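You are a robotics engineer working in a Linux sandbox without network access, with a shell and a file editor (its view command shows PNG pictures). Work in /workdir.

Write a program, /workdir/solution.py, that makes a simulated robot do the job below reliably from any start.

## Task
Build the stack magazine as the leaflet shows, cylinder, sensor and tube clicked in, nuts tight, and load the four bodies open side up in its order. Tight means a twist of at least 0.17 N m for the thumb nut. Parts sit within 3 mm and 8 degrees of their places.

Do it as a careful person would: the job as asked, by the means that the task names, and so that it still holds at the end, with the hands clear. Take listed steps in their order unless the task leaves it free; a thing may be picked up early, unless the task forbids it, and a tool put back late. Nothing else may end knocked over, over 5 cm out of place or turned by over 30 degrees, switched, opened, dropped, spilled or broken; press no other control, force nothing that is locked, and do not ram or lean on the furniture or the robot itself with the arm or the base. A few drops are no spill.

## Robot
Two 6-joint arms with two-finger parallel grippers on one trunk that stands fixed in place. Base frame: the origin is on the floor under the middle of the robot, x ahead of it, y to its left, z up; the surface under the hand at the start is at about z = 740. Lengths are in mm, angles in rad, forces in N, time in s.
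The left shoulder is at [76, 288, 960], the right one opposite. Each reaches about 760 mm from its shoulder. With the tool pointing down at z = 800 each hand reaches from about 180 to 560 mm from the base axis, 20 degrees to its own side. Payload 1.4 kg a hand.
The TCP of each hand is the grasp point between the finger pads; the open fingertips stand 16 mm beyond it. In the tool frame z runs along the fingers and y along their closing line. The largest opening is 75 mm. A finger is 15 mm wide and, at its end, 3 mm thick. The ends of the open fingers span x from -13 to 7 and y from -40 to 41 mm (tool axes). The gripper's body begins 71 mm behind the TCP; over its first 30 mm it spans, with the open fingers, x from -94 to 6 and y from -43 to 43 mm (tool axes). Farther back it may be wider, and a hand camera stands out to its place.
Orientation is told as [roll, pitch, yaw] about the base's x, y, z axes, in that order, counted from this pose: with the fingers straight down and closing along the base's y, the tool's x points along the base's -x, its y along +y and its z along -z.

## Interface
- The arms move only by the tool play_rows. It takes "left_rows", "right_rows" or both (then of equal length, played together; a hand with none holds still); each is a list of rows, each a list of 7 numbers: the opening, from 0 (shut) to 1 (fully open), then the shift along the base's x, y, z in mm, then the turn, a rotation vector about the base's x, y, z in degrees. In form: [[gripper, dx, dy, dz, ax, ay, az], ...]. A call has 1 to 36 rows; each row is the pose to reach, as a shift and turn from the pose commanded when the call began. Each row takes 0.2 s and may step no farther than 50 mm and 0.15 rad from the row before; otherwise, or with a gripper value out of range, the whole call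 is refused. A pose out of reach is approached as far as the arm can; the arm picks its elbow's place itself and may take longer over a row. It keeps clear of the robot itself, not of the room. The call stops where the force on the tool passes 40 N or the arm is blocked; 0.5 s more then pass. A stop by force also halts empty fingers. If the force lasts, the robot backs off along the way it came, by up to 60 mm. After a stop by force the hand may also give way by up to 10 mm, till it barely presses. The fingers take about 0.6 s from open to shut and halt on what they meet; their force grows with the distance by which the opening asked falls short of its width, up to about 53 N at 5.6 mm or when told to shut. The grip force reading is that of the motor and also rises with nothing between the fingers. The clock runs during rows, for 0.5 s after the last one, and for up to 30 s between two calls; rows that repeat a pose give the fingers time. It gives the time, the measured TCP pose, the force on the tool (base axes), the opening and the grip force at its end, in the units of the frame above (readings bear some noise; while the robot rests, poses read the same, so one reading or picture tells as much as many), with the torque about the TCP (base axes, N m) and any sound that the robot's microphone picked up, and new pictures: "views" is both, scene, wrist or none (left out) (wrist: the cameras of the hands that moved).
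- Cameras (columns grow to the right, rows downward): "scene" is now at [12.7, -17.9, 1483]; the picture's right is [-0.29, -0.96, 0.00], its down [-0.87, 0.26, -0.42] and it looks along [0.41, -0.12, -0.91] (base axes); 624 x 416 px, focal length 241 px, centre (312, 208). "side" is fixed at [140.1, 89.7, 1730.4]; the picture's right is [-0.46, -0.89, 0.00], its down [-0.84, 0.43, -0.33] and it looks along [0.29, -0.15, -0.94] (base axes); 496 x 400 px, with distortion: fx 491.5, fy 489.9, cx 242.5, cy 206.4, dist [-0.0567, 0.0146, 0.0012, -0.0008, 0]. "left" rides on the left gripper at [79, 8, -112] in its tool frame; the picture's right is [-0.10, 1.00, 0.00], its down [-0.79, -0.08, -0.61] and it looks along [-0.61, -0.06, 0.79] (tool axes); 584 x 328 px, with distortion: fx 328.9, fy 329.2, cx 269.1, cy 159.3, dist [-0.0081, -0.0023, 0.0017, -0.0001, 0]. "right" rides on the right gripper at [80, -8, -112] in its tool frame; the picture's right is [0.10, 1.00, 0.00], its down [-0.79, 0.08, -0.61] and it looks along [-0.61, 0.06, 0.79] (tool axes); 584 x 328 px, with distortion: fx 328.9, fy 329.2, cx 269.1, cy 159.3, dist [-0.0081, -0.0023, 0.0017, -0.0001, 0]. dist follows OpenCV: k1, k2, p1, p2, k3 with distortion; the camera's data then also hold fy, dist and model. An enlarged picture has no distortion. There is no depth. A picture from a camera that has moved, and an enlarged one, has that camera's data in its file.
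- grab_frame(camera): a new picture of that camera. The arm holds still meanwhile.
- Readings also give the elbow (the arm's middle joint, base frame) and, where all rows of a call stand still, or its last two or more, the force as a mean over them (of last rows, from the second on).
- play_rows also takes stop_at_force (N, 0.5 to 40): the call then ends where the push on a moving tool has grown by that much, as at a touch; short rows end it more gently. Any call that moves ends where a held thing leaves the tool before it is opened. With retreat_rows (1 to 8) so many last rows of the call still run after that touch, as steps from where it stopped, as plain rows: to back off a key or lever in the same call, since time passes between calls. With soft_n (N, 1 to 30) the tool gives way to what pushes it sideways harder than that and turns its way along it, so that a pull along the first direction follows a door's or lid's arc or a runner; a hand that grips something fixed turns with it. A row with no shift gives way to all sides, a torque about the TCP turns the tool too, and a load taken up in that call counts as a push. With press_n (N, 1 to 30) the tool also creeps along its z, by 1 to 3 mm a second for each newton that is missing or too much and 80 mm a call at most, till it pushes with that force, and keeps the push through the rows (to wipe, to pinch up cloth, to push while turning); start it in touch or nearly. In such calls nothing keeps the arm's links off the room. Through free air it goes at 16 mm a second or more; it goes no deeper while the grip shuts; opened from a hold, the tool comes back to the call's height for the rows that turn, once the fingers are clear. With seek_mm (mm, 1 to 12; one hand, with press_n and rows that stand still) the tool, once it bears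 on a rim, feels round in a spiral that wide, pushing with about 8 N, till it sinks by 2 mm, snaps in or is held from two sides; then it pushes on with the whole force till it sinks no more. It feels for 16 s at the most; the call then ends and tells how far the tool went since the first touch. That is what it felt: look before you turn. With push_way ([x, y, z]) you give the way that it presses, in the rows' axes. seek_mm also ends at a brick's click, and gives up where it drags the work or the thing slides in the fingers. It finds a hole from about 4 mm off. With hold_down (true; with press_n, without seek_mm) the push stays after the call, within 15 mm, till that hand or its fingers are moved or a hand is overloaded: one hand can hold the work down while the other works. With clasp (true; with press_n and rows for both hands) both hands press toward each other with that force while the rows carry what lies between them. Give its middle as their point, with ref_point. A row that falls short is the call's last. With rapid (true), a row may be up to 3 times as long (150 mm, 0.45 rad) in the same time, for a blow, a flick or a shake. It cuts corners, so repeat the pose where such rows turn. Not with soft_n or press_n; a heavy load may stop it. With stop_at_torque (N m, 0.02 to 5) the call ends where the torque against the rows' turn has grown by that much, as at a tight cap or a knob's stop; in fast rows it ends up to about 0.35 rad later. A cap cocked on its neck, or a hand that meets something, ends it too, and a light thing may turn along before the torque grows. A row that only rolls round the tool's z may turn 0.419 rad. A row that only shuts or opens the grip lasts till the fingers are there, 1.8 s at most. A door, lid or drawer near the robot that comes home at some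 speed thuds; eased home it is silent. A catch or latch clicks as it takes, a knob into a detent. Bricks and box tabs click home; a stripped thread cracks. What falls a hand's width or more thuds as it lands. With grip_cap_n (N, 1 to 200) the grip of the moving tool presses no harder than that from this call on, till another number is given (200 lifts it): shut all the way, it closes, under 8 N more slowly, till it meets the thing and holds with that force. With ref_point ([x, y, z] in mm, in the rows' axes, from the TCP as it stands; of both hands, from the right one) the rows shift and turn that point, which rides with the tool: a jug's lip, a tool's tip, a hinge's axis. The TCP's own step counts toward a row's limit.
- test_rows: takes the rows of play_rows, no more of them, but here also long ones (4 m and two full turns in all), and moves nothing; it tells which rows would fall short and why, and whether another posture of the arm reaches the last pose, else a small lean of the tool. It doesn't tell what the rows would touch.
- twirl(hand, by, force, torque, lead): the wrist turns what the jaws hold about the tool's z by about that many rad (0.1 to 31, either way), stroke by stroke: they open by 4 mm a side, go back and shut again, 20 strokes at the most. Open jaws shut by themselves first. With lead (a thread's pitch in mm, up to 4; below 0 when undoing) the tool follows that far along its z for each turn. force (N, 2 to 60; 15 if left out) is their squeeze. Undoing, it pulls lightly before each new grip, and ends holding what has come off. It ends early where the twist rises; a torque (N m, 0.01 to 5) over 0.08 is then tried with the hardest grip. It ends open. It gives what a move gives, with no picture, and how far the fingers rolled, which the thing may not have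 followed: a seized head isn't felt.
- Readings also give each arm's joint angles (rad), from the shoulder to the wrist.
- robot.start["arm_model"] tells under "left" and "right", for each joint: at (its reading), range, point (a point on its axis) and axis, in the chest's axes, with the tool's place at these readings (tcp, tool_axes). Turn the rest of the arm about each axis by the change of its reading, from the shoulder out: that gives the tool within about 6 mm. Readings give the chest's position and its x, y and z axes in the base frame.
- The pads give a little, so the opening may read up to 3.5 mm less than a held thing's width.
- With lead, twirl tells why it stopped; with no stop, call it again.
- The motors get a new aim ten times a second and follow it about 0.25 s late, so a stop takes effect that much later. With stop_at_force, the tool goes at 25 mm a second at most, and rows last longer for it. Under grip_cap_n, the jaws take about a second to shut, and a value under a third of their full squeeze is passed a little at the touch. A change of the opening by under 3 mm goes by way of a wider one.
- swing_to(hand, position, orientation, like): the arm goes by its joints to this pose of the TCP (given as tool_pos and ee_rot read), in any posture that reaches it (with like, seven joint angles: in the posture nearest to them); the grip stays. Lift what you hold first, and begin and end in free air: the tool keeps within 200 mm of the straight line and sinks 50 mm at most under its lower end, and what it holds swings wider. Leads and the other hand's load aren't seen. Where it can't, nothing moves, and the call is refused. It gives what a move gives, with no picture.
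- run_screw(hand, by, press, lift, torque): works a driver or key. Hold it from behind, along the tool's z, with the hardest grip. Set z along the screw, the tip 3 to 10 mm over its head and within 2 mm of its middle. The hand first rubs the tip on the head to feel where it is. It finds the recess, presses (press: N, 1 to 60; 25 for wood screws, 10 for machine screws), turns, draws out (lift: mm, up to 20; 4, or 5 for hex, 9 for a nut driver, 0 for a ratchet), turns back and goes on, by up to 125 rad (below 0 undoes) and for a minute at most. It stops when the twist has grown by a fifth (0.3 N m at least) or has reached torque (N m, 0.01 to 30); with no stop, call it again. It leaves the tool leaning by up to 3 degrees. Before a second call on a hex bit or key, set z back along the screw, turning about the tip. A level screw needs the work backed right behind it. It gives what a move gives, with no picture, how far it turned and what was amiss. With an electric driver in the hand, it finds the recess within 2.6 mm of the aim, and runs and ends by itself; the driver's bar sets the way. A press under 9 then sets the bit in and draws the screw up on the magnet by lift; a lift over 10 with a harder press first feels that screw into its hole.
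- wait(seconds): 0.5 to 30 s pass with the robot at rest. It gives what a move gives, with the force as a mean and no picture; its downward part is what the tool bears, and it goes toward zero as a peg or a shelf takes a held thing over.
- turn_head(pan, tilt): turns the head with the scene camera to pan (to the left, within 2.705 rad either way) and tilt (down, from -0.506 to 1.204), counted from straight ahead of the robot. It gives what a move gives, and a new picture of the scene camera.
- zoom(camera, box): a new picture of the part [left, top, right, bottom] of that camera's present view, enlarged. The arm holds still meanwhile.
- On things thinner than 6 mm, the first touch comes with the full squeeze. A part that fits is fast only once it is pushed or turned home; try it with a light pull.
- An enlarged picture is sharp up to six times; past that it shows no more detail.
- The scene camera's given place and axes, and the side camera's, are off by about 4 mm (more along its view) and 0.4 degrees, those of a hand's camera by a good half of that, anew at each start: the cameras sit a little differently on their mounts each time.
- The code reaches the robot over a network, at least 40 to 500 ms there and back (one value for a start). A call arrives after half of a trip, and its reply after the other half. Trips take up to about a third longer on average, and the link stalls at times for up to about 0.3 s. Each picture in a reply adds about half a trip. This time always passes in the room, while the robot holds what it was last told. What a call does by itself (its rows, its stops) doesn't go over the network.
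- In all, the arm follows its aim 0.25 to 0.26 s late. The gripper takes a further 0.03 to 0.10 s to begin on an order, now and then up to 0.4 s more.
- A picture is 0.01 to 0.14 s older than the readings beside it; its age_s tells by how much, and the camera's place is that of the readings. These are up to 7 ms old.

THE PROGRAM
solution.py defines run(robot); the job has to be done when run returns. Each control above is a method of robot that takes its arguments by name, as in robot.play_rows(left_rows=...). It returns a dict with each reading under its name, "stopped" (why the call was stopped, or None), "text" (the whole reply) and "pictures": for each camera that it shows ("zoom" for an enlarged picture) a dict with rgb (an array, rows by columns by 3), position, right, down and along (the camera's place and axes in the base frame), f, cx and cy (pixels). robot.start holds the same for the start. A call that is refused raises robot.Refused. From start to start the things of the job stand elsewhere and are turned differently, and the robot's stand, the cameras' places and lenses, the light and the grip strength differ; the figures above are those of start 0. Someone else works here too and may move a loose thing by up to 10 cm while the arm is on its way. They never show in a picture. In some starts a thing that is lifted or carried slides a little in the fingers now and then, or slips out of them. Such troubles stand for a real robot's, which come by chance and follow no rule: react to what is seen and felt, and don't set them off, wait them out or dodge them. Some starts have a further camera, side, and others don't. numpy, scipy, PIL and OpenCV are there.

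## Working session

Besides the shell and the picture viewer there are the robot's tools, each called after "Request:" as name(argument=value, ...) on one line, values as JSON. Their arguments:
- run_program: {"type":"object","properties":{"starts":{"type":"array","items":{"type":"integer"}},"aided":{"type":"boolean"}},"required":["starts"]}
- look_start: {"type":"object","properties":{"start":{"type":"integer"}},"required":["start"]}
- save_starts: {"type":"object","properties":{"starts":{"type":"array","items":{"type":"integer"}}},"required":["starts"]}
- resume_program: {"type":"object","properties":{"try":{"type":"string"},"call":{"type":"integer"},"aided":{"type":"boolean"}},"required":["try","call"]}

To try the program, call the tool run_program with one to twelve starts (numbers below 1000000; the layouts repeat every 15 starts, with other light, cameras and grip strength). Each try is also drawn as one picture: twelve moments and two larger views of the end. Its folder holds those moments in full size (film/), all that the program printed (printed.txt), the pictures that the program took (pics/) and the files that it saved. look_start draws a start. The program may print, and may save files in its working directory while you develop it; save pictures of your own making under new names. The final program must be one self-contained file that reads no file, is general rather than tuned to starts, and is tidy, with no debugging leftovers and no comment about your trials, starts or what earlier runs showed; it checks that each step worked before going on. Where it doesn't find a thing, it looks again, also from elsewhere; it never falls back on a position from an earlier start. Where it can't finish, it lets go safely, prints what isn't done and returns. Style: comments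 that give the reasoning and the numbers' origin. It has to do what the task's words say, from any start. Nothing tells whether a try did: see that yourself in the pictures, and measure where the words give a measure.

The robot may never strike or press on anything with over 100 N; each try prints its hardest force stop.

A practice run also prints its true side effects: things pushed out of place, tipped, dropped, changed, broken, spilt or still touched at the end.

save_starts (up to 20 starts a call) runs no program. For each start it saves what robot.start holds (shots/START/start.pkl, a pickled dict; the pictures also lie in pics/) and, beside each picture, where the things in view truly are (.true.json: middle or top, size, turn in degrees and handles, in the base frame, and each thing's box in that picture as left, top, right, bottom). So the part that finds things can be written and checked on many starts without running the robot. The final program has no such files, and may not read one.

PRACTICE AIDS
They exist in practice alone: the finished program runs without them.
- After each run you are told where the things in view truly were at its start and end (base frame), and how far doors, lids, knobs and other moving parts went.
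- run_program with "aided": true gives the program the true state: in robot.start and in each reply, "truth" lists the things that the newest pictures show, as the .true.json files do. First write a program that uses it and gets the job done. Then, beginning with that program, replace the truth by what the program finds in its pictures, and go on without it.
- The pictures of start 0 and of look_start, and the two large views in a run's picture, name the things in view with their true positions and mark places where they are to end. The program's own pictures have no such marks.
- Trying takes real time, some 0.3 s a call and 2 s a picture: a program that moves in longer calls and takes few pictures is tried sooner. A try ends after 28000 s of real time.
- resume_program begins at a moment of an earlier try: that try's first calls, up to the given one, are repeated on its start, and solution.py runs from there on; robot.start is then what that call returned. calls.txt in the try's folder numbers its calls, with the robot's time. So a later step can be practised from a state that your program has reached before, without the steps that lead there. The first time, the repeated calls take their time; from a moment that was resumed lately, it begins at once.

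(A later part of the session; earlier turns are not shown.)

```bash
cd /workdir; cat src/30_parts.py; cat src/70_robot.py
```

```text
# ---------------------------------------------------------------------------
# The parts, measured by fitting these shapes to close pictures from many sides. Each has its
# origin under its middle. Rounded edges make boxes look 0.3 to 0.4 mm smaller all round.
# ---------------------------------------------------------------------------

STUDS = ((-45.0, 58.0), (-45.0, -58.0))
STUD_TOP = 63.0


def add_pocket(shape, x, y, floor, top):
    """Four 4 mm walls with a lead-in chamfer round the given inner span."""
    for axis, span, ends in ((0, x, y), (1, (y[0] - 4, y[1] + 4), x)):
        for end, way in zip(ends, (-1, 1)):
            shape.prism([(end, floor), (end + 4 * way, floor), (end + 4 * way, top),
                         (end + 1.2 * way, top), (end, top - 1.75)], *span, "black", axis)


def base_shape():
    """+x points to the cylinder's end, +y to the sensor's side."""
    s = Shape(3.0)
    s.box((-121.4, 121.4), (-69.3, 69.3), (1.0, 8.2), "metal")
    s.box((-120, 117.3), (-29, 29), (8.2, 12.7), "metal")
    for way in (-1, 1):
        y = sorted((21.3 * way, 28.7 * way))
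        s.box((-73.7, 35.0), y, (12.7, 37.4), "black")
        s.box((-119.85, -73.7), y, (12.7, 19.35), "black")
    for x, y in STUDS:
        s.rod((x, y, 8.2), 29.6, 7.9, "metal")
        s.rod((x, y, 37.8), 24.2, 2.97, "metal")
    s.box((-120, -113.3), (-20.7, 20.7), (12.7, 23.6), "black")
    s.box((31.6, 35.2), (-21.3, 21.3), (12.7, 23.6), "black")
    s.box((36, 116.7), (-15.45, 15.45), (12.7, 18.45), "metal")
    add_pocket(s, (39.5, 112.3), (-11.4, 11.4), 18.45, 24.75)
    add_pocket(s, (-110.6, -85.6), (37.5, 54.45), 8.2, 15.65)
    s.box((25, 95.1), (-55.1, -41), (8.2, 8.25), "label")
    return s


def pusher_shape():
    s = Shape(1.5)
    s.box((-26.7, 5.9), (-19.75, 19.75), (0.3, 21.6), "white")
    s.box((5.9, 26.8), (-19.8, 19.8), (0.3, 12.8), "white")
    s.bore((18, 0, 4), 8.8, 4.72, "hole")
    return s


def cylinder_shape():
    """The rod points along -x; the pin under its brass end enters the pusher's hole."""
    s = Shape(1.5)
    for x in ((-24.1, -10.7), (33.7, 47.1)):
        s.box(x, (-10.75, 10.75), (0.4, 21.5), "metal")
    for x in (-17.5, 40.5):
        s.rod((x, 0, 21.5), 8.9, 4.5, "metal")
        s.rod((x, 0, 30.4), 1.4, 4.55, "blue")
        s.bore((x, 0, 30.4), 1.4, 3.35, "hole")
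    s.rod((-10.7, 0, 11), 44.4, 9.0, "metal", EX)
    s.rod((-37.7, 0, 11), 13.6, 3.0, "metal", EX)
    s.box((-47.3, -37.7), (-4.7, 4.7), (8.4, 14.8), "brass")
    s.rod((-42.5, 0, 2.2), 6.2, 3.35, "metal")
    return s


def sensor_shape():
    """The red window is on the -y face."""
    s = Shape(1.2)
    s.box((-11.7, 11.7), (-7.7, 7.7), (0.4, 33.6), "yellow")
    s.rod((0, 0, 33.6), 8.0, 3.8, "metal")
    s.box((-6.9, 6.9), (-8.3, -7.7), (16, 30), "red")
    return s


def bridge_shape():
    s = Shape(2.5)
    x, y, cut = 27.65, 69.4, 6.4
    s.prism([(x, y - cut), (x - cut, y), (cut - x, y), (-x, y - cut),
             (-x, cut - y), (cut - x, -y), (x - cut, -y), (x, cut - y)], 0.2, 13.9, "black")
    s.bore((0, 0, 5), 8.9, 24.33, "black")
    s.bore((0, 0, 0.2), 4.9, 21.23, "black")
    for way in (-1, 1):
        s.bore((0, 58 * way, 0.2), 13.7, 3.6, "black")
    return s


def nut_shape():
    s = Shape(1.0)
    for bottom, height, radius in ((1.1, 9.9, 10.95), (11, 1, 10)):  # its edges are chamfered
        s.rod((0, 0, bottom), height, radius, "brass")
        s.bore((0, 0, bottom), height, 3.35, "hole")
    return s


def tube_shape():
    s = Shape(2.0, clear=True)
    s.rod((0, 0, 0), 84, 24, "clear")
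    s.bore((0, 0, 0), 84, 21.8, "clear")
    return s


def body_shape(colour):
    s = Shape(1.5)
    s.rod((0, 0, 0.2), 24.7, 19.7, colour)
    s.bore((0, 0, 4), 20.9, 17.04, "hole")
    s.rod((0, 0, 4), 20.7, 12.21, colour)
    s.bore((0, 0, 4), 20.7, 10.69, "hole")
    return s


class Kind:
    """A kind of part: its shape, how many turns about its upright leave it the same, and its holds.

    A hold is the point to put the pads on, the line along which they close, the width there and
    a cost. Holds that cost 1 or more serve only to move the part about on the table.
    """

    def __init__(self, shape, symmetry, *holds, tumbles=(EY, 2 * EY)):
        self.shape, self.holds = shape, holds
        self.spins = np.array([flat_pose(0, 0, 0, 2 * np.pi * k / symmetry) for k in range(symmetry)])
        self.height = shape.corners[:, 2].max()
        self.radius = np.linalg.norm(shape.corners[:, :2], axis=1).max()
        # The attitudes in which it can lie, upright first.
        self.rests = [pose()] + [self.resting(rot(np.multiply(turn, np.pi / 2))) for turn in tumbles]

    def resting(self, axes):
        """Its pose with these axes, on the ground and with its middle over the origin."""
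        corners = self.shape.corners @ axes.T
        if axes[2, 2] > 0.999:
            return pose(axes=axes)
        return pose(-np.r_[corners.mean(0)[:2], corners[:, 2].min()], axes)

    def landing(self, place):
        """The pose in which it comes to rest on the ground when it is let go at place, a little tipped."""
        place = max(place @ self.spins, key=lambda place: np.abs(place[2, [0, 2]]).max())
        face = np.abs(place[2, :3]).argmax()
        normal = place[:3, face] * np.sign(place[2, face])
        axis = np.cross(normal, EZ)
        rest = self.resting(rot(axis / np.sinc(np.arcsin(norm(axis)) / np.pi)) @ place[:3, :3])
        return shifted(rest, (apply(place, self.shape.corners) - apply(rest, self.shape.corners)).mean(0) * [1, 1, 0])


ROUND = 18  # round parts are planned for in steps of 20 degrees
BODY_COLOURS = ("purple", "yellow", "teal")
KINDS = {
    # The posts under the studs are the base's only handles that a hand can lean away from.
    "base": Kind(base_shape(), 1, *(((*stud, 24), axis, 16, 0) for stud in STUDS for axis in spokes(EZ, 24)[:12]),
                 tumbles=()),
    # In the channel there is room for the fingers only on the pusher's high block.
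    "pusher": Kind(pusher_shape(), 1, ((-10.4, 0, 20.5), EX, 33, 0), ((0, 0, 8), EX, 54, 1.2),
                   ((-5, 0, 9), EY, 40, 1), tumbles=(EX, -EX, -EY, 2 * EX)),
    "cylinder": Kind(cylinder_shape(), 1, ((40.4, 0, 16), EY, 22, 0), ((-17.4, 0, 16), EY, 22, 0.3),
                     ((11.5, 0, 9), EY, 18, 1), ((-17.5, 0, 28), EX, 9, 4), ((40.5, 0, 28), EX, 9, 4),
                     tumbles=(EX, -EX)),
    "sensor": Kind(sensor_shape(), 1, ((0, 0, 21), EX, 24, 0), ((0, 0, 21), EY, 16, 0.2),
                   tumbles=(EX, -EX, EY, -EY, 2 * EY)),
    "bridge": Kind(bridge_shape(), 2, ((0, 0, 8), EX, 56, 0), tumbles=(2 * EX,)),
    "nut": Kind(nut_shape(), ROUND, ((0, 0, 8), EY, 22, 0), ((0, 0, 4), EY, 22, 1), tumbles=(EY,)),
    "tube": Kind(tube_shape(), ROUND, ((0, 0, 40), EY, 48, 0), tumbles=(EY,)),
    # The fingers don't fit into the tube, so they leave a body's lower half free.
    **{colour + " body": Kind(body_shape(colour), ROUND, ((0, 0, 20), EY, 40, 0), ((0, 0, 10), EY, 40, 1))
       for colour in BODY_COLOURS},
}


class Seat:
    """Where a part belongs in the base's frame.

    It meets its guides depth mm higher up, and goes in if it lies within play mm there. The hand
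    may lean by so many degrees while it brings it.
    """

    def __init__(self, name, position, depth, play, lean):
        self.name, self.pose, self.depth, self.play, self.lean = name, pose(position), depth, play, lean * DEG
        self.holds = [hold for hold in KINDS[name].holds if hold[3] < 1]
        self.spins = KINDS[name].spins  # the turns in which the part may come, and what each costs
        self.costs = np.zeros(len(self.spins))
        self.clicks = name in ("cylinder", "sensor", "tube")
        self.part = None  # the thing that has been brought here
        self.done = False


def seats_for(colours):
    """The leaflet's steps 2 to 11, with bodies of these colours.

    A nut's seat is where its thread begins, a body's is where the hand lets it fall.
    """
    seats = [Seat("pusher", (2.5, 0, 12.5), 25, 0.8, 35), Seat("cylinder", (64.4, 0, 18.45), 6.3, 0.6, 25),
             Seat("sensor", (-98.1, 46, 8.2), 7.5, 0.6, 25), Seat("bridge", (-45, 0, 38), 25, 0.5, 30),
             *(Seat("nut", (*stud, 58), 5, 0.5, 0) for stud in STUDS), Seat("tube", (-45, 0, 42.3), 9.6, 0.6, 25),
             *(Seat(colour + " body", (-45, 0, 116.3), 10, 0.8, 35) for colour in colours)]
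    # A body may tip toward one finger as they part. The first one, which has to pass between the
    # channel's walls, may only tip along the channel, or its edge can catch on one of them. The
    # next ones had better tip across it, so as not to knock the first one along.
    along = np.abs(seats[7].spins[:, 0, 1])
    seats[7].costs = np.where(along > 0.85, 0, np.inf)
    seats[8].costs = seats[9].costs = 1.5 * along ** 2
    return seats


# ---------------------------------------------------------------------------
# The robot: cameras that measure, and arms that go where the belief says they truly are.
# ---------------------------------------------------------------------------

class Camera:
    """A camera whose true place differs from its reading by unknowns of the belief."""

    def __init__(self, cell, name):
        self.cell, self.name, self.belief = cell, name, cell.belief
        self.view = View(cell.robot.start["pictures"][name])  # the newest whole picture

    def frame(self):
        self.view = View(self.cell.robot.grab_frame(camera=self.name)["pictures"][self.name])
        return self.view

    def close_up(self, points, margin):
        """An enlarged picture of these points in the camera's frame, and margin mm round them."""
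        pixels = self.view.project(points) + 0.5
        size = self.view.size
        span = np.ptp(pixels, axis=0) + 2 * margin * self.view.f / points[:, 2].mean()
        span = size * np.clip((span / size).max(), 1 / 6, 1)  # past six times there is no more detail
        corner = np.clip((pixels.min(0) + pixels.max(0) - span) / 2, 0, size - span)
        box = [float(v) for v in (*corner, *(corner + span))]
        return View(self.cell.robot.zoom(camera=self.name, box=box)["pictures"]["zoom"])

    def fit(self, view, thing, loose=spread(0.15, 0.1 * DEG), doubt=None):
        """Fits a thing where the belief expects it; loose is how far it may be off besides.
        It is sought within doubt mm, or as far off and as much turned as the belief allows."""
        eye, eye_slopes = self.eye(view)
        guess, back = inv(eye) @ thing.place, inv(thing.place)
        slopes = adjoint(back) @ (thing.slopes() - eye_slopes)
        cov = slopes @ self.belief.cov @ slopes.T + loose
        joined = [seat.part for seat in self.cell.seats if seat.done and seat.part.host is thing]
        others = [(shape, back @ place) for shape, place in self.cell.items([thing, *joined], (eye[:3, 3], thing))]
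        fit = Fit(view, thing.shape, guess, cov, lambda place: [(shape, place @ p) for shape, p in others] + self.own_items(),
                  [(part.shape, part.seat) for part in joined])
        fit.slopes, fit.expected, fit.thing = slopes, cov, thing
        up, step = back[:3, 2], 6 / thing.kind.radius  # a step turns the thing's ends by 6 mm
        steps = 0 if doubt else min(round(2.5 * np.sqrt(up @ cov[3:, 3:] @ up) / step), 9)
        doubt = doubt or 3 * np.sqrt(np.linalg.eigvalsh(cov[:3, :3]).max()) + 2
        fit.search(doubt * view.f[0] / max(guess[2, 3], 60), np.outer(np.arange(-steps, steps + 1) * step, up))
        return fit.refine([width for width in (4, 2.5, 1.5, 0.8, 0.4) if width < max(2, doubt / 3)])

    def believe(self, fit):
        def miss():
            return pose_step(inv(fit.thing.place) @ self.eye(fit.view)[0] @ fit.place)

        self.belief.absorb(fit.slopes, fit.expected, fit.cov, miss)


class Head(Camera):
    def __init__(self, cell):
        super().__init__(cell, "scene")
        self.block = self.belief.add((4, 4, 7, 0.4 * DEG, 0.4 * DEG, 0.4 * DEG))  # as the task tells

    def eye(self, view):
        """The camera's true pose, and how it moves in the room with each unknown."""
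        eye = view.pose @ step_pose(self.belief.mean[self.block])
        slopes = np.zeros((6, len(self.belief.mean)))
        slopes[:, self.block] = adjoint(eye)
        return eye, slopes

    def own_items(self):
        return []

    def mosaic(self, pan):
        """The table and the leaflet in one large picture, put together from nine enlarged ones."""
        robot = self.cell.robot
        self.view = View(robot.turn_head(pan=pan, tilt=0.9)["pictures"]["scene"])
        self.belief.fade(self.block, 1, [1.5] * 3 + [0.15 * DEG] * 3)  # the neck doesn't repeat exactly
        tile = self.view.size / 4
        nearest = self.view.project(apply(inv(self.view.pose), (200, 0, TABLE_Z)))
        corner = np.clip(np.rint(nearest - tile * (1.5, 3)), 0, tile)
        tiles = [[robot.zoom(camera="scene", box=(np.tile(corner + tile * (i, j), 2) + (0, 0, *tile)).tolist())
                  ["pictures"]["zoom"] for i in range(3)] for j in range(3)]
        return View({**tiles[0][0], "rgb": np.vstack([np.hstack([t["rgb"] for t in row]) for row in tiles])})


class Arm(Camera):
    """An arm with its hand and camera.

    Its readings miss the truth by up to 6 degrees. A zero error and a slight gain error in each
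    joint and a shift of its foot explain that but for a rest of about 0.8 mm and 0.15 degrees,
    which is new after each move (backlash, mostly) and four times as large while it presses.
    The sizes of all these errors were fitted to pictures of things whose places were known.
    """

    MIDDLE = np.array([0, 0.6, 1.4, 1.0, 0, 0])  # a usual posture, from which the gain errors count
    ZEROS, GAINS = np.array([1, 1.2, 1.2, 2.5, 2, 3.3]) * DEG, np.array([-5, 0, -9, -10, 5, 0]) / 1000
    REST = np.array([0.8, 0.8, 0.6, 0.15 * DEG, 0.15 * DEG, 0.15 * DEG])

    def __init__(self, cell, hand):
        super().__init__(cell, hand)
        self.zeros, self.gains, self.foot, self.rest = map(
            self.belief.add, (self.ZEROS, [0.008] * 6, [25.0] * 3, self.REST))
        self.belief.mean[self.gains] = self.GAINS
        self.take(cell.robot.start)
        # In the first posture the errors nearly cancel at the fingertips.
        slopes = adjoint(pose(-self.reading[:3, 3])) @ self.slopes(self.reading)
        self.belief.observe(slopes[:3], (self.reading - self.tool)[:3, 3], (5, 5, 3))
        start, model = cell.robot.start, cell.robot.start["arm_model"][hand]
        tool = (pose(start["chest position"], np.transpose(start["chest axes"]))
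                @ pose(model["tcp"], np.transpose(model["tool_axes"])))
        self.given_mount = self.mount = step_pose(pose_step(inv(tool) @ self.view.pose))
        self.opening = FULL_OPENING  # as ordered
        self.held = None  # the thing in the fingers
        self.taken = self.grip = None  # its pose in the tool's frame: as taken, and as last seen
        self.clicked = self.calibrated = False
        self.errand, self.mishaps = PARKS[hand], []  # where it last went, and where that ended in trouble

    def take(self, reply):
        self.reply = reply
        axes = Rotation.from_euler("xyz", reply[self.name + "_ee_rot"]).as_matrix() @ DOWN
        self.reading = pose(reply[self.name + "_tool_pos"], axes)
        self.width = reply[self.name + "_gripper_width"]

    def true(self, reading):
        angles, points, axes = posture(self.name, reading)
        mean = self.belief.mean
        tool = bend(reading, points, axes, mean[self.zeros] + mean[self.gains] * (angles - self.MIDDLE))
        return shifted(tool, mean[self.foot]) @ step_pose(mean[self.rest])

    def reading_for(self, tool):
        reading = tool
        for _ in range(4):
            reading = reading @ inv(self.true(reading)) @ tool
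        return reading

    @property
    def tool(self):
        return self.true(self.reading)

    def slopes(self, reading):
        """How the hand moves in the room with each of the belief's unknowns."""
        tool = self.true(reading)
        angles = posture(self.name, reading)[0]
        _, points, axes = posture(self.name, shifted(tool, -self.belief.mean[self.foot]))
        slopes = np.zeros((6, len(self.belief.mean)))
        slopes[:, self.zeros] = np.c_[np.cross(points + self.belief.mean[self.foot], axes), axes].T
        slopes[:, self.gains] = slopes[:, self.zeros] * (angles - self.MIDDLE)
        slopes[:3, self.foot] = np.eye(3)
        slopes[:, self.rest] = adjoint(tool)
        return slopes

    def eye(self, view):
        reading = view.pose @ inv(self.given_mount)
        return self.true(reading) @ self.mount, self.slopes(reading)

    def own_items(self, held=True):
        items = [(cached_hand(round(self.width)), inv(self.mount))]
        if held and self.held:
            items.append((self.held.shape, inv(self.mount) @ self.grip))
        return items

    def find_fingers(self):
        """Measures where the camera sits on the hand, by the outline of the open fingers."""
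        cov = adjoint(self.given_mount) @ spread((2, 2, 3), 0.25 * DEG) @ adjoint(self.given_mount).T
        fit = Fit(self.view, hand_shape(FULL_OPENING), inv(self.given_mount), cov)
        fit.search(20).refine([2, 1, 0.6, 0.4])
        if fit.support > 0.65:
            self.mount = inv(fit.place)
        return fit.support > 0.65

    def look_at_held(self, view, slide):
        """Measures how the held thing lies in the fingers, with the base behind it. The pads centre
        it and square it; since then it may have slid by slide mm, mostly downward."""
        cov = spread(np.multiply((1, 0.3, 1), 1 + slide / 4), np.multiply((0.5, 1.5, 0.5), (1 + slide) * DEG))
        cov[:3, :3] += slide ** 2 * np.outer(self.tool[2, :3], self.tool[2, :3])
        cov = adjoint(inv(self.taken)) @ cov @ adjoint(inv(self.taken)).T
        base = inv(self.eye(view)[0]) @ self.cell.base.place
        behind = [(shape, base @ place) for shape, place in self.cell.parts_of(self.cell.base)]
        fit = Fit(view, self.held.shape, inv(self.mount) @ self.taken, cov, lambda _: self.own_items(False) + behind)
        return fit.search((4 + 2 * slide) * view.f[0] / 140).refine([1.5, 0.8, 0.4, 0.25])

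    def joints(self, tools):
        """The joints' readings at these true poses, but for the small errors."""
        mean = self.belief.mean
        return posture(self.name, pose(-mean[self.foot]) @ tools)[0] - mean[self.zeros]

    @in_batches
    def slack(self, tools):
        """How far (rad) the tightest joint is from its end; below zero the pose is out of reach.
        Each 2 mm that are left of the arm's length, or beside the robot's own body, count as 0.01 rad.
        The last 6 mm of the length are best left alone: there the joints' friction reads as up to 40 N."""
        angles = self.joints(tools)
        room = np.minimum(angles - JOINT_LOW, JOINT_HIGH - angles).min(-1)
        bent = angles[..., 2] - FOREARM_BEND + min(self.belief.mean[self.zeros[2]], 0)
        length = UPPER_ARM * FOREARM / (UPPER_ARM + FOREARM) * bent * np.abs(bent) / 2
        return np.minimum(room, np.minimum(0.01 + length / 200, 0.05 + trunk_room(self.name, tools) / 200))

    def dislike(self, tools):
        """A cost for poses like those at which something went wrong, so that a new try differs."""
        cost = np.zeros(np.shape(tools)[:-2])
        for mishap in self.mishaps:
            far = ((tools - mishap)[..., :2, 3] ** 2).sum(-1) / 50 ** 2
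            turned = ((tools - mishap)[..., :3, :3] ** 2).sum((-1, -2)) / 0.5 ** 2
            cost += np.exp(-far - turned)
        return cost

    def call(self, control, **arguments):
        reply = getattr(self.cell.robot, control)(**arguments)
        for arm in self.cell.arms:
            arm.take(reply)
        self.belief.fade(self.rest, 0, self.REST)
        self.clicked |= "snap" in reply.get("heard", "")
        if self.name in reply.get("pictures", {}):
            self.view = View(reply["pictures"][self.name])
            self.reading = self.view.pose @ inv(self.given_mount)  # steadier than the tool's own reading
        return reply

    def play(self, steps, **options):
        """Plays rows, each a shift and a rotation vector."""
        rows = [[float(v) for v in (self.opening / FULL_OPENING, *step[:3], *step[3:] / DEG)] for step in steps]
        reply = self.call("play_rows", **{self.name + "_rows": rows}, **options)
        if self.held and self.width < 4:
            thing, self.held = self.held, None
            raise Trouble(f"the {thing.name} has slipped out of the fingers")
        return reply

    def play_poses(self, readings, origin, **options):
        """Goes from the reading origin through the others. An arm that counts as blocked right at
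        its goal only sticks in its joints."""
        stopped = self.play([row_to(origin, reading) for reading in readings], **options)["stopped"]
        if (stopped and "blocked" not in stopped) or norm((self.reading - readings[-1])[:3, 3]) > 20:
            raise Trouble(f"the {self.name} arm was held up ({stopped or 'short of its goal'})")

    def follow(self, path, pace=30.0, look=False, **options):
        """Moves along true poses at up to pace mm a row, easing in and out."""
        path = [self.reading] + [self.reading_for(tool) for tool in path]
        steps = [pose_step(inv(a) @ b) for a, b in zip(path, path[1:])]
        # Rows may turn by 0.15 rad, so 0.1 rad counts as much as 30 mm.
        marks = np.cumsum([0] + [max(norm(s[:3]), 300 * norm(s[3:]), 1e-3) for s in steps])
        count = int(np.ceil(marks[-1] / pace)) + 2 * (marks[-1] > 10)
        speeds = np.minimum(np.minimum(np.arange(count) + 1, count - np.arange(count)), 3)
        poses = []
        for mark in np.cumsum(speeds) / speeds.sum() * marks[-1]:
            k = min(np.searchsorted(marks, mark), len(steps))
            poses.append(between(path[k - 1], path[k], (mark - marks[k - 1]) / (marks[k] - marks[k - 1])))
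        origin, most = path[0], min(int(840 / pace), 35)  # rows in one call, for under half a turn
        while poses:
            batch, poses = poses[:most], poses[most:]
            if poses or not look:
                self.play_poses(batch, origin, **options)
            else:  # one more row lets it come to rest for the picture
                self.play_poses(batch + batch[-1:], origin, views="wrist", **options)
            origin = batch[-1]

    def settle(self, tool):
        """Comes down on a pose from 9 mm above it, and takes a picture.

        A joint sticks till its aim is about 2 mm off at the tool. A shrinking circle leaves every
        joint in the middle of that band, so the arm ends within about 0.4 mm of its usual miss.
        """
        shift, turn = gap(self.tool, tool)
        if shift > 25 or turn > 0.1:
            self.follow([shifted(tool, 9 * EZ)], pace=12)
        heights = np.r_[5, np.linspace(9, 7, 8), 5.5, 4, 2.5, 1.3, 0.4, 0]
        radii = np.r_[1.5, np.linspace(3, 0, 8), np.zeros(6)]
        way = radii[:, None] * np.resize(spokes(EZ, 5), (len(radii), 3)) + np.outer(heights, EZ)
        self.play_poses([self.reading_for(shifted(tool, step)) for step in way], self.reading, views="wrist")

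    def press(self, force, seconds, **options):
        """Pushes straight down. The push stays till the arm is moved or eased."""
        way = unit((self.reading_for(shifted(self.tool, -5 * EZ)) - self.reading)[:3, 3])
        self.play(np.zeros((round(seconds / 0.2), 6)), press_n=force, push_way=way.tolist(), **options)
        self.belief.fade(self.rest, 0, 4 * self.REST)

    def ease(self):
        """Takes a push off again; the soft arm's aim lies a millimetre deeper for each newton of it."""
        self.press(1, 1.2)

    def open(self, opening, **options):
        self.opening = min(opening, FULL_OPENING)
        return self.play(np.zeros((2, 6)), **options)

    def drop(self):
        """Lets the held thing fall. From a standstill and at full speed, both pads leave it at once."""
        self.held, self.opening = None, FULL_OPENING
        self.call("play_rows", **{self.name + "_rows": [[opening] + [0.0] * 6 for opening in [0.0] * 5 + [1.0] * 2]})

    def raised(self, tool, height, least=0.04):
        """The pose that much higher, drawn back toward the shoulder if the reach is too short."""
        tool = shifted(tool, height * EZ)
        back = unit((SHOULDERS[self.name] - tool[:3, 3]) * [1, 1, 0])
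        options = [shifted(tool, back * k) for k in range(0, 200, 5)]
        slack = self.slack(options)
        return options[np.argmax(slack >= min(least, slack.max()))]

    def vantage(self, point, roll, height):
        """A pose above a point, or as near to that as the arm gets, with the hand rolled so far."""
        out = unit((point - SHOULDERS[self.name]) * [1, 1, 0])
        axes = rot(np.arctan2(out[1], out[0]) * EZ) @ rot(-15 * DEG * EY) @ rot(roll * EZ) @ DOWN
        return self.raised(pose(point - 10 * out, axes), height, 0.15)

    def climb(self, tool, relief, points):
        """Poses that lead up from this one till these points of the hand are well clear of everything."""
        poses = [tool]
        while relief.clearance(poses[-1], ((), (), points)) < 6 and len(poses) < 50:
            poses.append(self.raised(tool, 6 * len(poses)))
        return poses

    def way_across(self, start, end, relief, points):
        """Poses from start to end with all joints turning evenly, so that each of them is in reach.
        They are well clear of the things, and no nearer to the robot or the wall than need be."""
        zeros, foot = self.belief.mean[self.zeros], self.belief.mean[self.foot]
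        ends = self.joints(np.array([start, end]))
        low, high = np.minimum(ends, JOINT_LOW + 0.06), np.maximum(ends, JOINT_HIGH - 0.06)
        best, spare = None, -12  # that much of the margin may be given up
        for detour in detours():
            stops = ends[0], *np.clip(ends + detour, low, high), ends[1]
            angles = np.vstack([np.linspace(a, b, int(np.abs(b - a).max() / 0.04) + 2) for a, b in zip(stops, stops[1:])])
            tools = pose(foot) @ tool_at(self.name, angles + zeros)
            room = np.minimum(trunk_room(self.name, tool_at(self.name, angles)),
                              self.cell.wall - 20 - apply(tools, points)[..., 1].max(-1))
            room = room.min() - min(0, room[0], room[-1])
            if room > spare and relief.clearance(tools, ((), (), points)).min() > 3:
                best, spare = tools, room
                if spare > -3:
                    break
        if best is None:
            raise Trouble(f"the {self.name} arm finds no free way")
        return best

    def travel(self, goal, headroom=0, **options):
        """Goes up, across and down to goal, clear of all that is known and of whatever else may
        stand headroom mm high. The other arm makes room first."""
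        for other in self.cell.arms:
            if other is not self and goal is not PARKS[self.name]:
                other.park()
        self.errand = goal
        relief = Relief(self.cell.items() + self.cell.easel, headroom)
        points = np.vstack(cached_points(round(max(self.opening, self.width))))
        if self.held:
            points = np.r_[points, apply(self.grip, self.held.shape.corners)]
        up, down = self.climb(self.tool, relief, points), self.climb(goal, relief, points)
        across = self.way_across(up[-1], down[-1], relief, points)
        # The errors also change a little with the posture, in ways that the belief doesn't model.
        change = np.sqrt(norm(self.joints(goal) - self.joints(self.tool)))
        self.belief.fade(np.r_[self.zeros, self.foot], 1, np.multiply([0.12 * DEG] * 6 + [1] * 3, change))
        self.follow([*up[1:], *across, *down[::-1]], **options)

    def park(self):
        """Goes home, over the highest that a stray part could stand: the tube on the bridge."""
        if gap(self.tool, PARKS[self.name])[0] > 50:
            self.travel(PARKS[self.name], headroom=135)

    def viewpoint(self, eyes, target):
        """The handiest pose that puts the camera at one of these eyes (the first are the best) with
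        the target above the fingers in its picture, and what that costs."""
        angles = itertools.product(range(0, 360, 15), range(-20, 41, 10), range(-30, 31, 15))
        axes = Rotation.from_euler("ZYX", list(angles), degrees=True).as_matrix() @ DOWN
        tools = np.tile(np.eye(4), (len(eyes), len(axes), 1, 1))
        tools[..., :3, :3], tools[..., :3, 3] = axes, eyes[:, None] - axes @ self.mount[:3, 3]
        points = np.einsum("ei,aij->eaj", target - eyes, axes @ self.mount[:3, :3])
        share = self.view.project(points) / self.view.size
        good = (np.abs(share - (0.47, 0.24)) < (0.3, 0.1)).all(-1) & (self.slack(tools) > 0.1)
        if good.any():
            good[good] = self.cell.relief().clearance(tools[good], ((), (), np.vstack(cached_points(FULL_OPENING)))) > 0
        costs = np.linalg.norm(tools - self.tool, axis=-2) @ (1, 0, 1, 0.01) + np.linspace(0, 1, len(eyes))[:, None]
        costs += 3 * self.dislike(tools)
        best = np.unravel_index(np.where(good, costs, np.inf).argmin(), good.shape)
        return tools[best], costs[best] if good.any() else np.inf


def row_to(origin, goal):
    return np.r_[goal[:3, 3] - origin[:3, 3], rotvec(goal @ inv(origin))]


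@functools.lru_cache(None)
def cached_hand(opening):
    return hand_shape(opening)


@functools.lru_cache(None)
def cached_points(opening):
    return hand_points(opening)
```

```bash
cd /workdir; cat src/80_plan.py src/95_job.py
```

```text
# ---------------------------------------------------------------------------
# Planning: which hand takes a part, how, and by way of which spot on the table.
# ---------------------------------------------------------------------------

PAD = np.array([-1.0, 0.0, 10.0])  # the point of the pads that takes hold, 6 mm from their end
ROOM_TO_TAKE, ROOM_TO_LEAVE = 14.0, 8.0  # how much wider than the part the fingers stand
LEAST_SLACK, SEAT_SLACK = 0.05, 0.08  # rad; lining up at a seat takes more
STOP_COST = 3.0  # setting a part down on the way counts as much as leaning by 40 degrees twice


class Grips:
    """Ways to hold a part: the tool's poses in the part's frame, each with a width and a cost.

    The hand may lean about its closing line, which is what gives it the reach for far things, and
    take hold a little higher to clear what is beneath. up and after are the upward direction in the
    part's frame where it is taken and where it is left; there the hand leans by lean at most.
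    """

    def __init__(self, holds, up=EZ, after=EZ, lean=55 * DEG, rises=(0, 1.5, 3, 4.5)):
        tools, widths, costs = [], [], []
        rises = [(rise, 0) for rise in rises] if up @ after > 0.9 else list(itertools.product((0, 2, 4), repeat=2))
        for (point, axis, width, cost), way, angle in itertools.product(holds, (1, -1), range(-55, 56, 5)):
            y = way * axis
            z = rot(angle * DEG * y) @ -up
            if after @ z > -np.cos(lean + DEG) or max(abs(up @ y), abs(after @ y)) > 0.01:
                continue
            axes = np.c_[np.cross(y, z), y, z]
            for rise in rises:
                tools.append(pose(point + np.c_[up, after] @ rise - axes @ PAD, axes))
                widths.append(width)
                costs.append(cost + sum(rise) / 10)
        self.tools, self.widths, self.costs = np.reshape(tools, (-1, 4, 4)), np.array(widths), np.array(costs)

    def rate(self, arm, places, relief=None, seat=None):
        """The cost of each grip at each of the part's places, on the table or in a seat's turns:
        infinite if out of reach or blocked."""
        hover, room, least = (seat.depth + 15, ROOM_TO_LEAVE, SEAT_SLACK) if seat else (35, ROOM_TO_TAKE, LEAST_SLACK)
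        tools = np.asarray(places)[..., None, :, :] @ self.tools
        slack = np.minimum(arm.slack(tools), arm.slack(pose(hover * EZ) @ tools) + 0.02)
        lean = np.arccos(np.clip(-tools[..., 2, 2], -1, 1))
        costs = np.where(slack > least, (lean / (35 * DEG)) ** 2 + 0.06 / np.maximum(slack, 0.01), np.inf)
        costs += arm.dislike(tools) + (seat.costs[:, None] if seat else 0)
        for width in set(self.widths) if relief else ():
            chosen = np.isfinite(costs) & (self.widths == width)
            if chosen.any():
                clear = relief.clearance(tools[chosen], cached_points(min(width + room, FULL_OPENING))) >= 0
                costs[chosen] += np.where(clear, 0, np.inf)
        return costs


class Move:
    """One hand takes a thing with the tool at hold (in the thing's frame) and leaves it at goal."""

    def __init__(self, arm, thing, hold, width, goal, cost):
        self.arm, self.thing, self.hold, self.width, self.goal, self.cost = arm, thing, hold, width, goal, cost
        self.path = [thing.place, goal]


def cheapest(moves):
    return min(filter(None, moves), key=lambda move: move.cost, default=None)


def alike(thing):
    """The poses that a thing may be said to have, all with the same side up."""
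    places = thing.place @ thing.kind.spins
    return places[np.linalg.norm(places[:, 2, :3] - places[0, 2, :3], axis=1) < 0.1]


def plan_move(cell, thing, there, seat=None):
    """The best move of a thing to one of the poses there, in that seat or on the table; or None."""
    here = alike(thing)
    grips = Grips(seat.holds, lean=seat.lean) if seat else Grips(thing.kind.holds, here[0, 2, :3], there[0, 2, :3])
    reliefs = cell.relief(), cell.relief(without=thing)
    best = None
    for arm in cell.arms if len(grips.tools) else ():
        take = grips.rate(arm, here, reliefs[0])
        if np.isinf(take).all():
            continue
        leave = grips.rate(arm, there, reliefs[1], seat)
        costs = take.min(0) + leave.min(0) + grips.costs
        k = costs.argmin()
        if costs[k] < (best.cost if best else np.inf):
            spin = inv(thing.place) @ here[take[:, k].argmin()]
            best = Move(arm, thing, spin @ grips.tools[k], grips.widths[k],
                        there[leave[:, k].argmin()] @ inv(spin), costs[k])
    return best


def free_places(cell, thing, lane=None, rest=pose()):
    """Poses on the table in that attitude, by spot and turn, and how much room each leaves round the thing."""
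    spots = itertools.product(np.arange(cell.table_front + 25, 570, 25), np.arange(-420, cell.wall - 100, 30))
    places = np.array([flat_pose(x, y, TABLE_Z, 0) for x, y in spots])[:, None] @ KINDS["nut"].spins @ rest
    rim = apply(places, [*thing.shape.corners[::3], thing.shape.middle])
    ground = Shape(1000)
    if lane is not None:
        ground.prism(lane, TABLE_Z, TABLE_Z + 1, "table")
    room = Relief(cell.items([thing]) + cell.fixtures + [(ground, pose())]).distance(rim).min(-1)
    room[rim[..., 0].min(-1) < cell.table_front + 15] = 0
    return places[room.max(1) > 20], room[room.max(1) > 20]


def plan_turn(cell, thing):
    """A move that tips a tumbled thing a quarter turn toward upright, or else takes it to where that can be done.

    Near the table the hand can lean by only about 40 degrees each way, so the thing may have to
    tip through the last 20 degrees by itself.
    """
    def places_for(axes):  # at some 16 of the roomier spots, well in from the table's edge
        places, room = free_places(cell, thing, rest=thing.kind.resting(axes))
        room = np.minimum(room.min(1), places[:, 0, 0, 3] - cell.table_front)
        places = places[room >= np.median(room)]
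        return places[::len(places) // 16 + 1].reshape(-1, 4, 4)

    axes, bare, relief = thing.place[:3, :3], Relief([]), cell.relief(thing)
    stops = places_for(axes)
    costs = np.full(len(stops), np.inf)
    for short, axis in itertools.product(range(0, 21, 5), (EX, -EX, EY, -EY)):
        tipped = axes @ rot((90 - short) * DEG * axis)
        grips = Grips(thing.kind.holds, axes[2], tipped[2])
        if len(grips.tools) and tipped[2, 2] > axes[2, 2] + 0.5:
            goals = places_for(tipped)
            move = plan_move(cell, thing, goals)
            if move:
                return move
            clear = bare.clearance(goals[0] @ grips.tools, cached_points(FULL_OPENING)) >= 0
            for arm in cell.arms if clear.any() else ():
                costs = np.minimum(costs, grips.rate(arm, stops, relief)[:, clear].min(1) + short / 10)
    move = np.isfinite(costs).any() and plan_move(cell, thing, stops[costs < costs.min() + 1.5])
    if not move:
        raise Trouble(f"no hand can turn the {thing.name} over")
    return move


def plan_stop(cell, thing, goal, seat, lane=None):
    """The best move of a thing to a free spot, from where it is to go on to goal; or None."""
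    places, room = free_places(cell, thing, lane)
    here = alike(thing)
    first, second = Grips(thing.kind.holds, rises=(1.5, 4.5)), Grips(seat.holds, lean=seat.lean, rises=(0,))
    legs, relief = np.full((2, *room.shape), np.inf), cell.relief()
    for arm in cell.arms:
        take = first.rate(arm, here, relief).min(0) + first.costs
        leave = second.rate(arm, goal @ seat.spins, seat=seat).min(0) + second.costs
        for leg, grips, end in zip(legs, (first, second), (take, leave)):
            if np.isfinite(end).any():
                np.minimum(leg, (grips.rate(arm, places) + end).min(-1), out=leg)
    # Turns that leave the thing the same needn't be the same for both legs.
    legs = legs.reshape(2, len(places), len(thing.kind.spins), -1).min(2)
    places, room = places[:, :legs.shape[2]], room[:, :legs.shape[2]]
    # Where one stop won't do, the thing comes nearer to the ground that both hands share.
    nearer = 4 * STOP_COST + np.linalg.norm(places[..., :2, 3] - (cell.table_front, 0), axis=-1) / 50
    costs = legs[0] + np.minimum(legs[1], nearer) + np.where(room > 20, (35 / np.maximum(room, 1)) ** 2, np.inf)
    for k in np.argsort(costs, axis=None)[:12]:
        move = np.isfinite(costs.flat[k]) and plan_move(cell, thing, places.reshape(-1, 4, 4)[k] @ thing.kind.spins)
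        if move:
            move.cost = costs.flat[k] + STOP_COST
            return move
    return None


def lane_of(move):
    """The outline of the ground that a thing and the hand's low parts sweep along a move's path."""
    hand = apply(move.hold, np.vstack(cached_points(move.width + ROOM_TO_TAKE)))
    points = apply(move.path, np.r_[move.thing.shape.corners, hand]).reshape(-1, 3)
    return outline_of(points[points[:, 2] < TABLE_Z + 65])


def in_lane(cell, move):
    """The parts that are in the way of that move, the nearest to the robot first."""
    lane, now = lane_of(move), outline_of(move.thing.corners)
    things = [t for t in cell.loose() if t is not move.thing
              and beside(lane, t.corners) < min(18, beside(now, t.corners) - 1)]
    return sorted(things, key=lambda t: t.place[0, 3])


def plan_aside(cell, move, base_place):
    """A move of one of the parts that are in another move's way."""
    for thing in in_lane(cell, move):
        seat = next(seat for seat in cell.seats if seat.name == thing.name and not seat.part)
        aside = plan_stop(cell, thing, base_place @ seat.pose, seat, lane_of(move))
        if aside:
            return aside
    raise Trouble(f"no hand can get at the {move.thing.name}")


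def plan_step(cell, seat):
    """The next move toward filling a seat, and whether it ends there."""
    goal, things = cell.base.place @ seat.pose, cell.loose(seat.name)
    direct = cheapest(plan_move(cell, thing, goal @ seat.spins, seat) for thing in things)
    if direct and direct.cost < STOP_COST + 1.5:
        return direct, True
    move = cheapest([direct] + [plan_stop(cell, thing, goal, seat) for thing in things])
    if move:
        return move, move is direct
    # Neighbours are in the way of the grip that would be the best without them.
    wishes = []
    for thing, arm in itertools.product(things, cell.arms):
        here, grips = alike(thing), Grips(thing.kind.holds)
        relief = Relief([(t.shape, t.place) for t in cell.things if t is thing or t not in cell.loose()] + cell.fixtures)
        costs = grips.rate(arm, here, relief) + grips.costs
        wishes += [Move(arm, thing, inv(thing.place) @ here[j] @ grips.tools[k], grips.widths[k], thing.place, costs[j, k])
                   for j, k in np.argwhere(np.isfinite(costs))]
    if not wishes:
        raise Trouble(f"the {seat.name} is out of reach")
    return plan_aside(cell, cheapest(wishes), cell.base.place), False


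def nut_slack(cell, places):
    """How well the studs can be reached from straight above, with the base at each of these places."""
    rolls = KINDS["nut"].spins @ pose(axes=DOWN)
    slack = [[arm.slack(places[:, None] @ pose((*stud, STUD_TOP + 20)) @ rolls) for arm in cell.arms] for stud in STUDS]
    return np.sort(slack)[..., -10].max(1).min(0)  # over more than half a turn of the hand


def towed(place, post, way):
    """The base's pose after one post has been pulled by way; it swings in behind like a trailer.

    Its friction against turning acts as if it stood on a ring of 50 mm radius.
    """
    lever = place[:3, :3] @ (*post, 0)
    angle = wrap(np.arctan2(lever[1], lever[0]) - np.arctan2(way[1], way[0]))
    left = 2 * np.arctan(np.tan(angle / 2) * np.exp(-norm(way) * norm(post) / (50 ** 2 + norm(post) ** 2)))
    return shifted(place, lever + way) @ flat_pose(0, 0, 0, left - angle) @ pose((-post[0], -post[1], 0))


def efforts_at(cell, places):
    """What each part costs with the base at each of these places: as it lies now, and set aside."""
    efforts = {}
    for seat in (seat for seat in cell.seats if not seat.part):
        grips = Grips(seat.holds, lean=seat.lean, rises=(0,))
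        goals = (places @ seat.pose)[:, None] @ seat.spins
        leave = np.array([grips.rate(arm, goals, seat=seat).min(1) + grips.costs for arm in cell.arms])
        for thing in [t for t in cell.loose(seat.name) if t not in efforts][:1]:
            take = np.array([grips.rate(arm, alike(thing)).min(0) for arm in cell.arms])
            stop = leave.min((0, 2)) + STOP_COST + 1
            efforts[thing] = np.minimum((take[:, None] + leave).min((0, 2)), stop), stop
    return efforts


def drags_by(cell, post, holds):
    """The drags by these holds at a post that leave the base well placed, each with the effort of
    the whole job; and the move that leaves it where it is, if that will do."""
    base = cell.base
    ways = np.array([(0, 0, 0), *itertools.product(range(-260, 121, 12), range(-300, 301, 15), [0])], float)
    ways = ways[ways @ base.place[:3, :3] @ (*post, 0) >= 0]  # a trailer can't be pushed
    places = np.array([towed(base.place, post, way) for way in ways])
    corners, fixtures = apply(places, base.shape.corners), Relief(cell.fixtures)
    # Less is asked of the place where it stands than of one to aim at, as a drag ends a little off.
    # It may even stand out over the table's edge, but for its middle and the spots still to be pressed.
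    spare = np.where(ways.any(1), 1, 0)
    good = corners[..., 0].min(1) > cell.table_front
    spots = [(0, 0, 0)] + [seat.pose[:3, 3] for seat in cell.seats if not seat.done]
    good[0] = apply(base.place, spots)[:, 0].min() > cell.table_front + 15
    good &= fixtures.distance(corners).min(1) > 40 + 22 * spare
    if not all(seat.done for seat in cell.seats if seat.name == "nut"):
        good &= nut_slack(cell, places) > SEAT_SLACK + 0.01 + 0.04 * spare
    ways, places = ways[good], places[good]
    efforts = efforts_at(cell, places)
    if good[0]:
        yield Move(None, base, None, 0, base.place, sum(e[0][0] for e in efforts.values()) - 2)
    grips = Grips(holds, rises=(0,))
    relief = Relief([(t.shape, t.place) for t in cell.things if t not in cell.loose()] + cell.fixtures)
    for arm in cell.arms:
        costs = grips.rate(arm, base.place, relief) + grips.rate(arm, places)
        for k in np.flatnonzero(np.isfinite(costs.min(1)) & ways.any(1)):
            grip = costs[k].argmin()
            move = Move(arm, base, grips.tools[grip], grips.widths[grip], places[k], costs[k, grip])
            count = int(norm(ways[k]) / 20) + 1
            move.path = [towed(base.place, post, ways[k] * step / count) for step in range(count + 1)]
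            aside = in_lane(cell, move)
            move.cost += norm(ways[k]) / 100 + sum(e[t in aside][k] for t, e in efforts.items())
            room = fixtures.distance(apply(move.path, base.shape.corners)).min(1)
            if room.min() > min(35, room[0] - 3):  # its far corner swings out toward the leaflet
                yield move


def plan_drag(cell):
    """The drag that brings the base to where the job takes the least effort; None if it had best stay."""
    handles = [(post, [hold for hold in cell.base.kind.holds if hold[0][:2] == post]) for post in STUDS]
    if any(seat.part for seat in cell.seats if seat.name == "bridge"):  # it covers the posts, and doesn't swing
        handles = [((0, 0), [((-45, y, 46), EX, 56, 0) for y in (-38, 0, 38)])]
    move = cheapest(move for post, holds in handles for move in drags_by(cell, post, holds))
    return move if move and move.arm and move.cost < np.inf else None


# ---------------------------------------------------------------------------
# The job: the leaflet's steps in their order, each one checked.
# ---------------------------------------------------------------------------

def relocate(move):
    take(move.arm, move.thing, move.hold, move.width)
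    put(move.arm, move.goal)


def stand_up(cell, thing):
    """Turns a thing that has tumbled the right way up again."""
    for _ in range(9):
        if tilt_of(thing.place) < 0.5:
            return
        relocate(plan_turn(cell, thing))
        if tilt_of(thing.place) < 0.5:
            inspect(cell, thing)  # while it lay, its two ends may have been mistaken
        if thing.lost:
            break
    raise Trouble(f"the {thing.name} doesn't get upright")


def flip_nut(arm):
    """Takes a nut that has proved to be upside down off its stud, and turns it over on the table."""
    nut = arm.held
    arm.follow([shifted(arm.tool, 25 * EZ)], pace=3)
    set_aside(arm)
    sight(arm, nut)
    nut.rest = nut.rest @ nut.kind.resting(rot(np.pi * EY))
    stand_up(arm.cell, nut)


def bring_base(cell):
    """Drags the base to where the hands can work on it, after clearing the way."""
    for _ in range(14):
        move = plan_drag(cell)
        if not move:
            return
        if in_lane(cell, move):
            relocate(plan_aside(cell, move, move.goal))
        else:
            drag(move)
    raise Trouble("the base doesn't get to a good place")


def fill(cell, seat):
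    """Brings a part to its seat, by way of the table if one grip won't do; gives the arm."""
    if not cell.loose(seat.name):
        raise Trouble(f"the {seat.name} can't be found")
    if seat.name == "sensor":
        find_window(cell, cell.loose("sensor")[0])
    for _ in range(6):
        move, ends_there = plan_step(cell, seat)
        if ends_there:
            arm, place = move.arm, inv(cell.base.place) @ move.goal
            take(arm, move.thing, move.hold, move.width)
            (drop_in if seat.name.endswith("body") else insert)(arm, seat, place)
            if seat.name == "nut" and upside_down(arm, place):
                flip_nut(arm)
                continue
            if seat.name == "pusher":
                push_to_stop(arm)
                place[0, 3] = PUSHER_STOP - 0.5
            seat.part, move.thing.host, move.thing.seat = move.thing, cell.base, place
            arm.held = None
            if seat.name != "nut":
                leave(arm, 45)
            return arm
        relocate(move)
    raise Trouble(f"the {seat.name} can't be brought to its place")


def confirm(cell, arm, seat):
    """Checks by pictures, from up to three sides, that a part sits where it should. If it doesn't,
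    it counts as loose again."""
    thing, base = seat.part, cell.base
    for _ in range(3):
        arm = arm or look_at(cell, thing)
        base.doubt(0.5, 0.3 * DEG)
        sight(arm, base)
        place, support = seated(arm, thing, 1.5, 1.5 * DEG)
        shift, turn = gap(thing.seat, place)
        if support > LEAST_SUPPORT and shift < 2.5 and turn < 4 * DEG:
            return
        arm.mishaps.append(arm.tool)
        arm = None
    seat.part = None
    thing.lay(base.place @ place, 2, 2 * DEG)
    raise Trouble(f"the {thing.name} doesn't sit as it should")


def work(cell, attempt):
    """Looks at the table and goes on from the first step that isn't done."""
    survey(cell, pan=(0.0, 0.2, -0.2)[attempt % 3])
    if cell.base.lost:
        raise Trouble("the base can't be found")
    if cell.jammed:
        unjam(cell)
        survey(cell, pan=0.0)
    for thing in cell.loose():
        stand_up(cell, thing)
    bring_base(cell)
    for seat in cell.seats:
        if seat.done:
            continue
        arm = None if seat.part else fill(cell, seat)
        if seat.name == "nut":
            tighten(*reach_nut(cell, seat.part, arm), seat.part)
        elif seat.name.endswith("body"):
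            seen = confirm_top(cell)
            if len(cell.stack) in (1, 4) and not (centre_lowest(cell) or seen):
                raise Trouble(f"the {seat.name} isn't seen on the channel's floor")
        else:
            confirm(cell, arm, seat)
        seat.done = True


def let_go(arm):
    """Frees a hand after a trouble: it sets down what it still holds, and rises."""
    thing = arm.held
    if thing and arm.width > 4:
        arm.follow([arm.raised(arm.tool, 30)], pace=8)
        set_aside(arm)
    elif arm.tool[2, 3] < TABLE_Z + 160:
        leave(arm, 50)
    arm.held = None


def run(robot):
    cell = Cell(robot)
    for arm in cell.arms:
        arm.find_fingers()
    failures = []  # how many steps were done at each trouble
    while len(failures) < 30 and failures.count(sum(seat.done for seat in cell.seats)) < 9:
        try:
            for arm in cell.arms if failures else ():
                let_go(arm)
            work(cell, failures.count(sum(seat.done for seat in cell.seats)))
            for arm in cell.arms:
                arm.park()
            print("The stack magazine is built and loaded.")
            return
        except (Trouble, robot.Refused) as trouble:
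            print(f"Trouble: {trouble}.")
            failures.append(sum(seat.done for seat in cell.seats))
            for arm in cell.arms:
                arm.mishaps += [] if arm.errand is PARKS[arm.name] else [arm.errand]
    for arm in cell.arms:
        with contextlib.suppress(Trouble, robot.Refused):
            let_go(arm)
            arm.park()
    left = [seat.name for seat in cell.seats if not seat.done] if cell.seats else ["any step"]
    print("Not done:", ", ".join(left) or "drawing the hands back")
```

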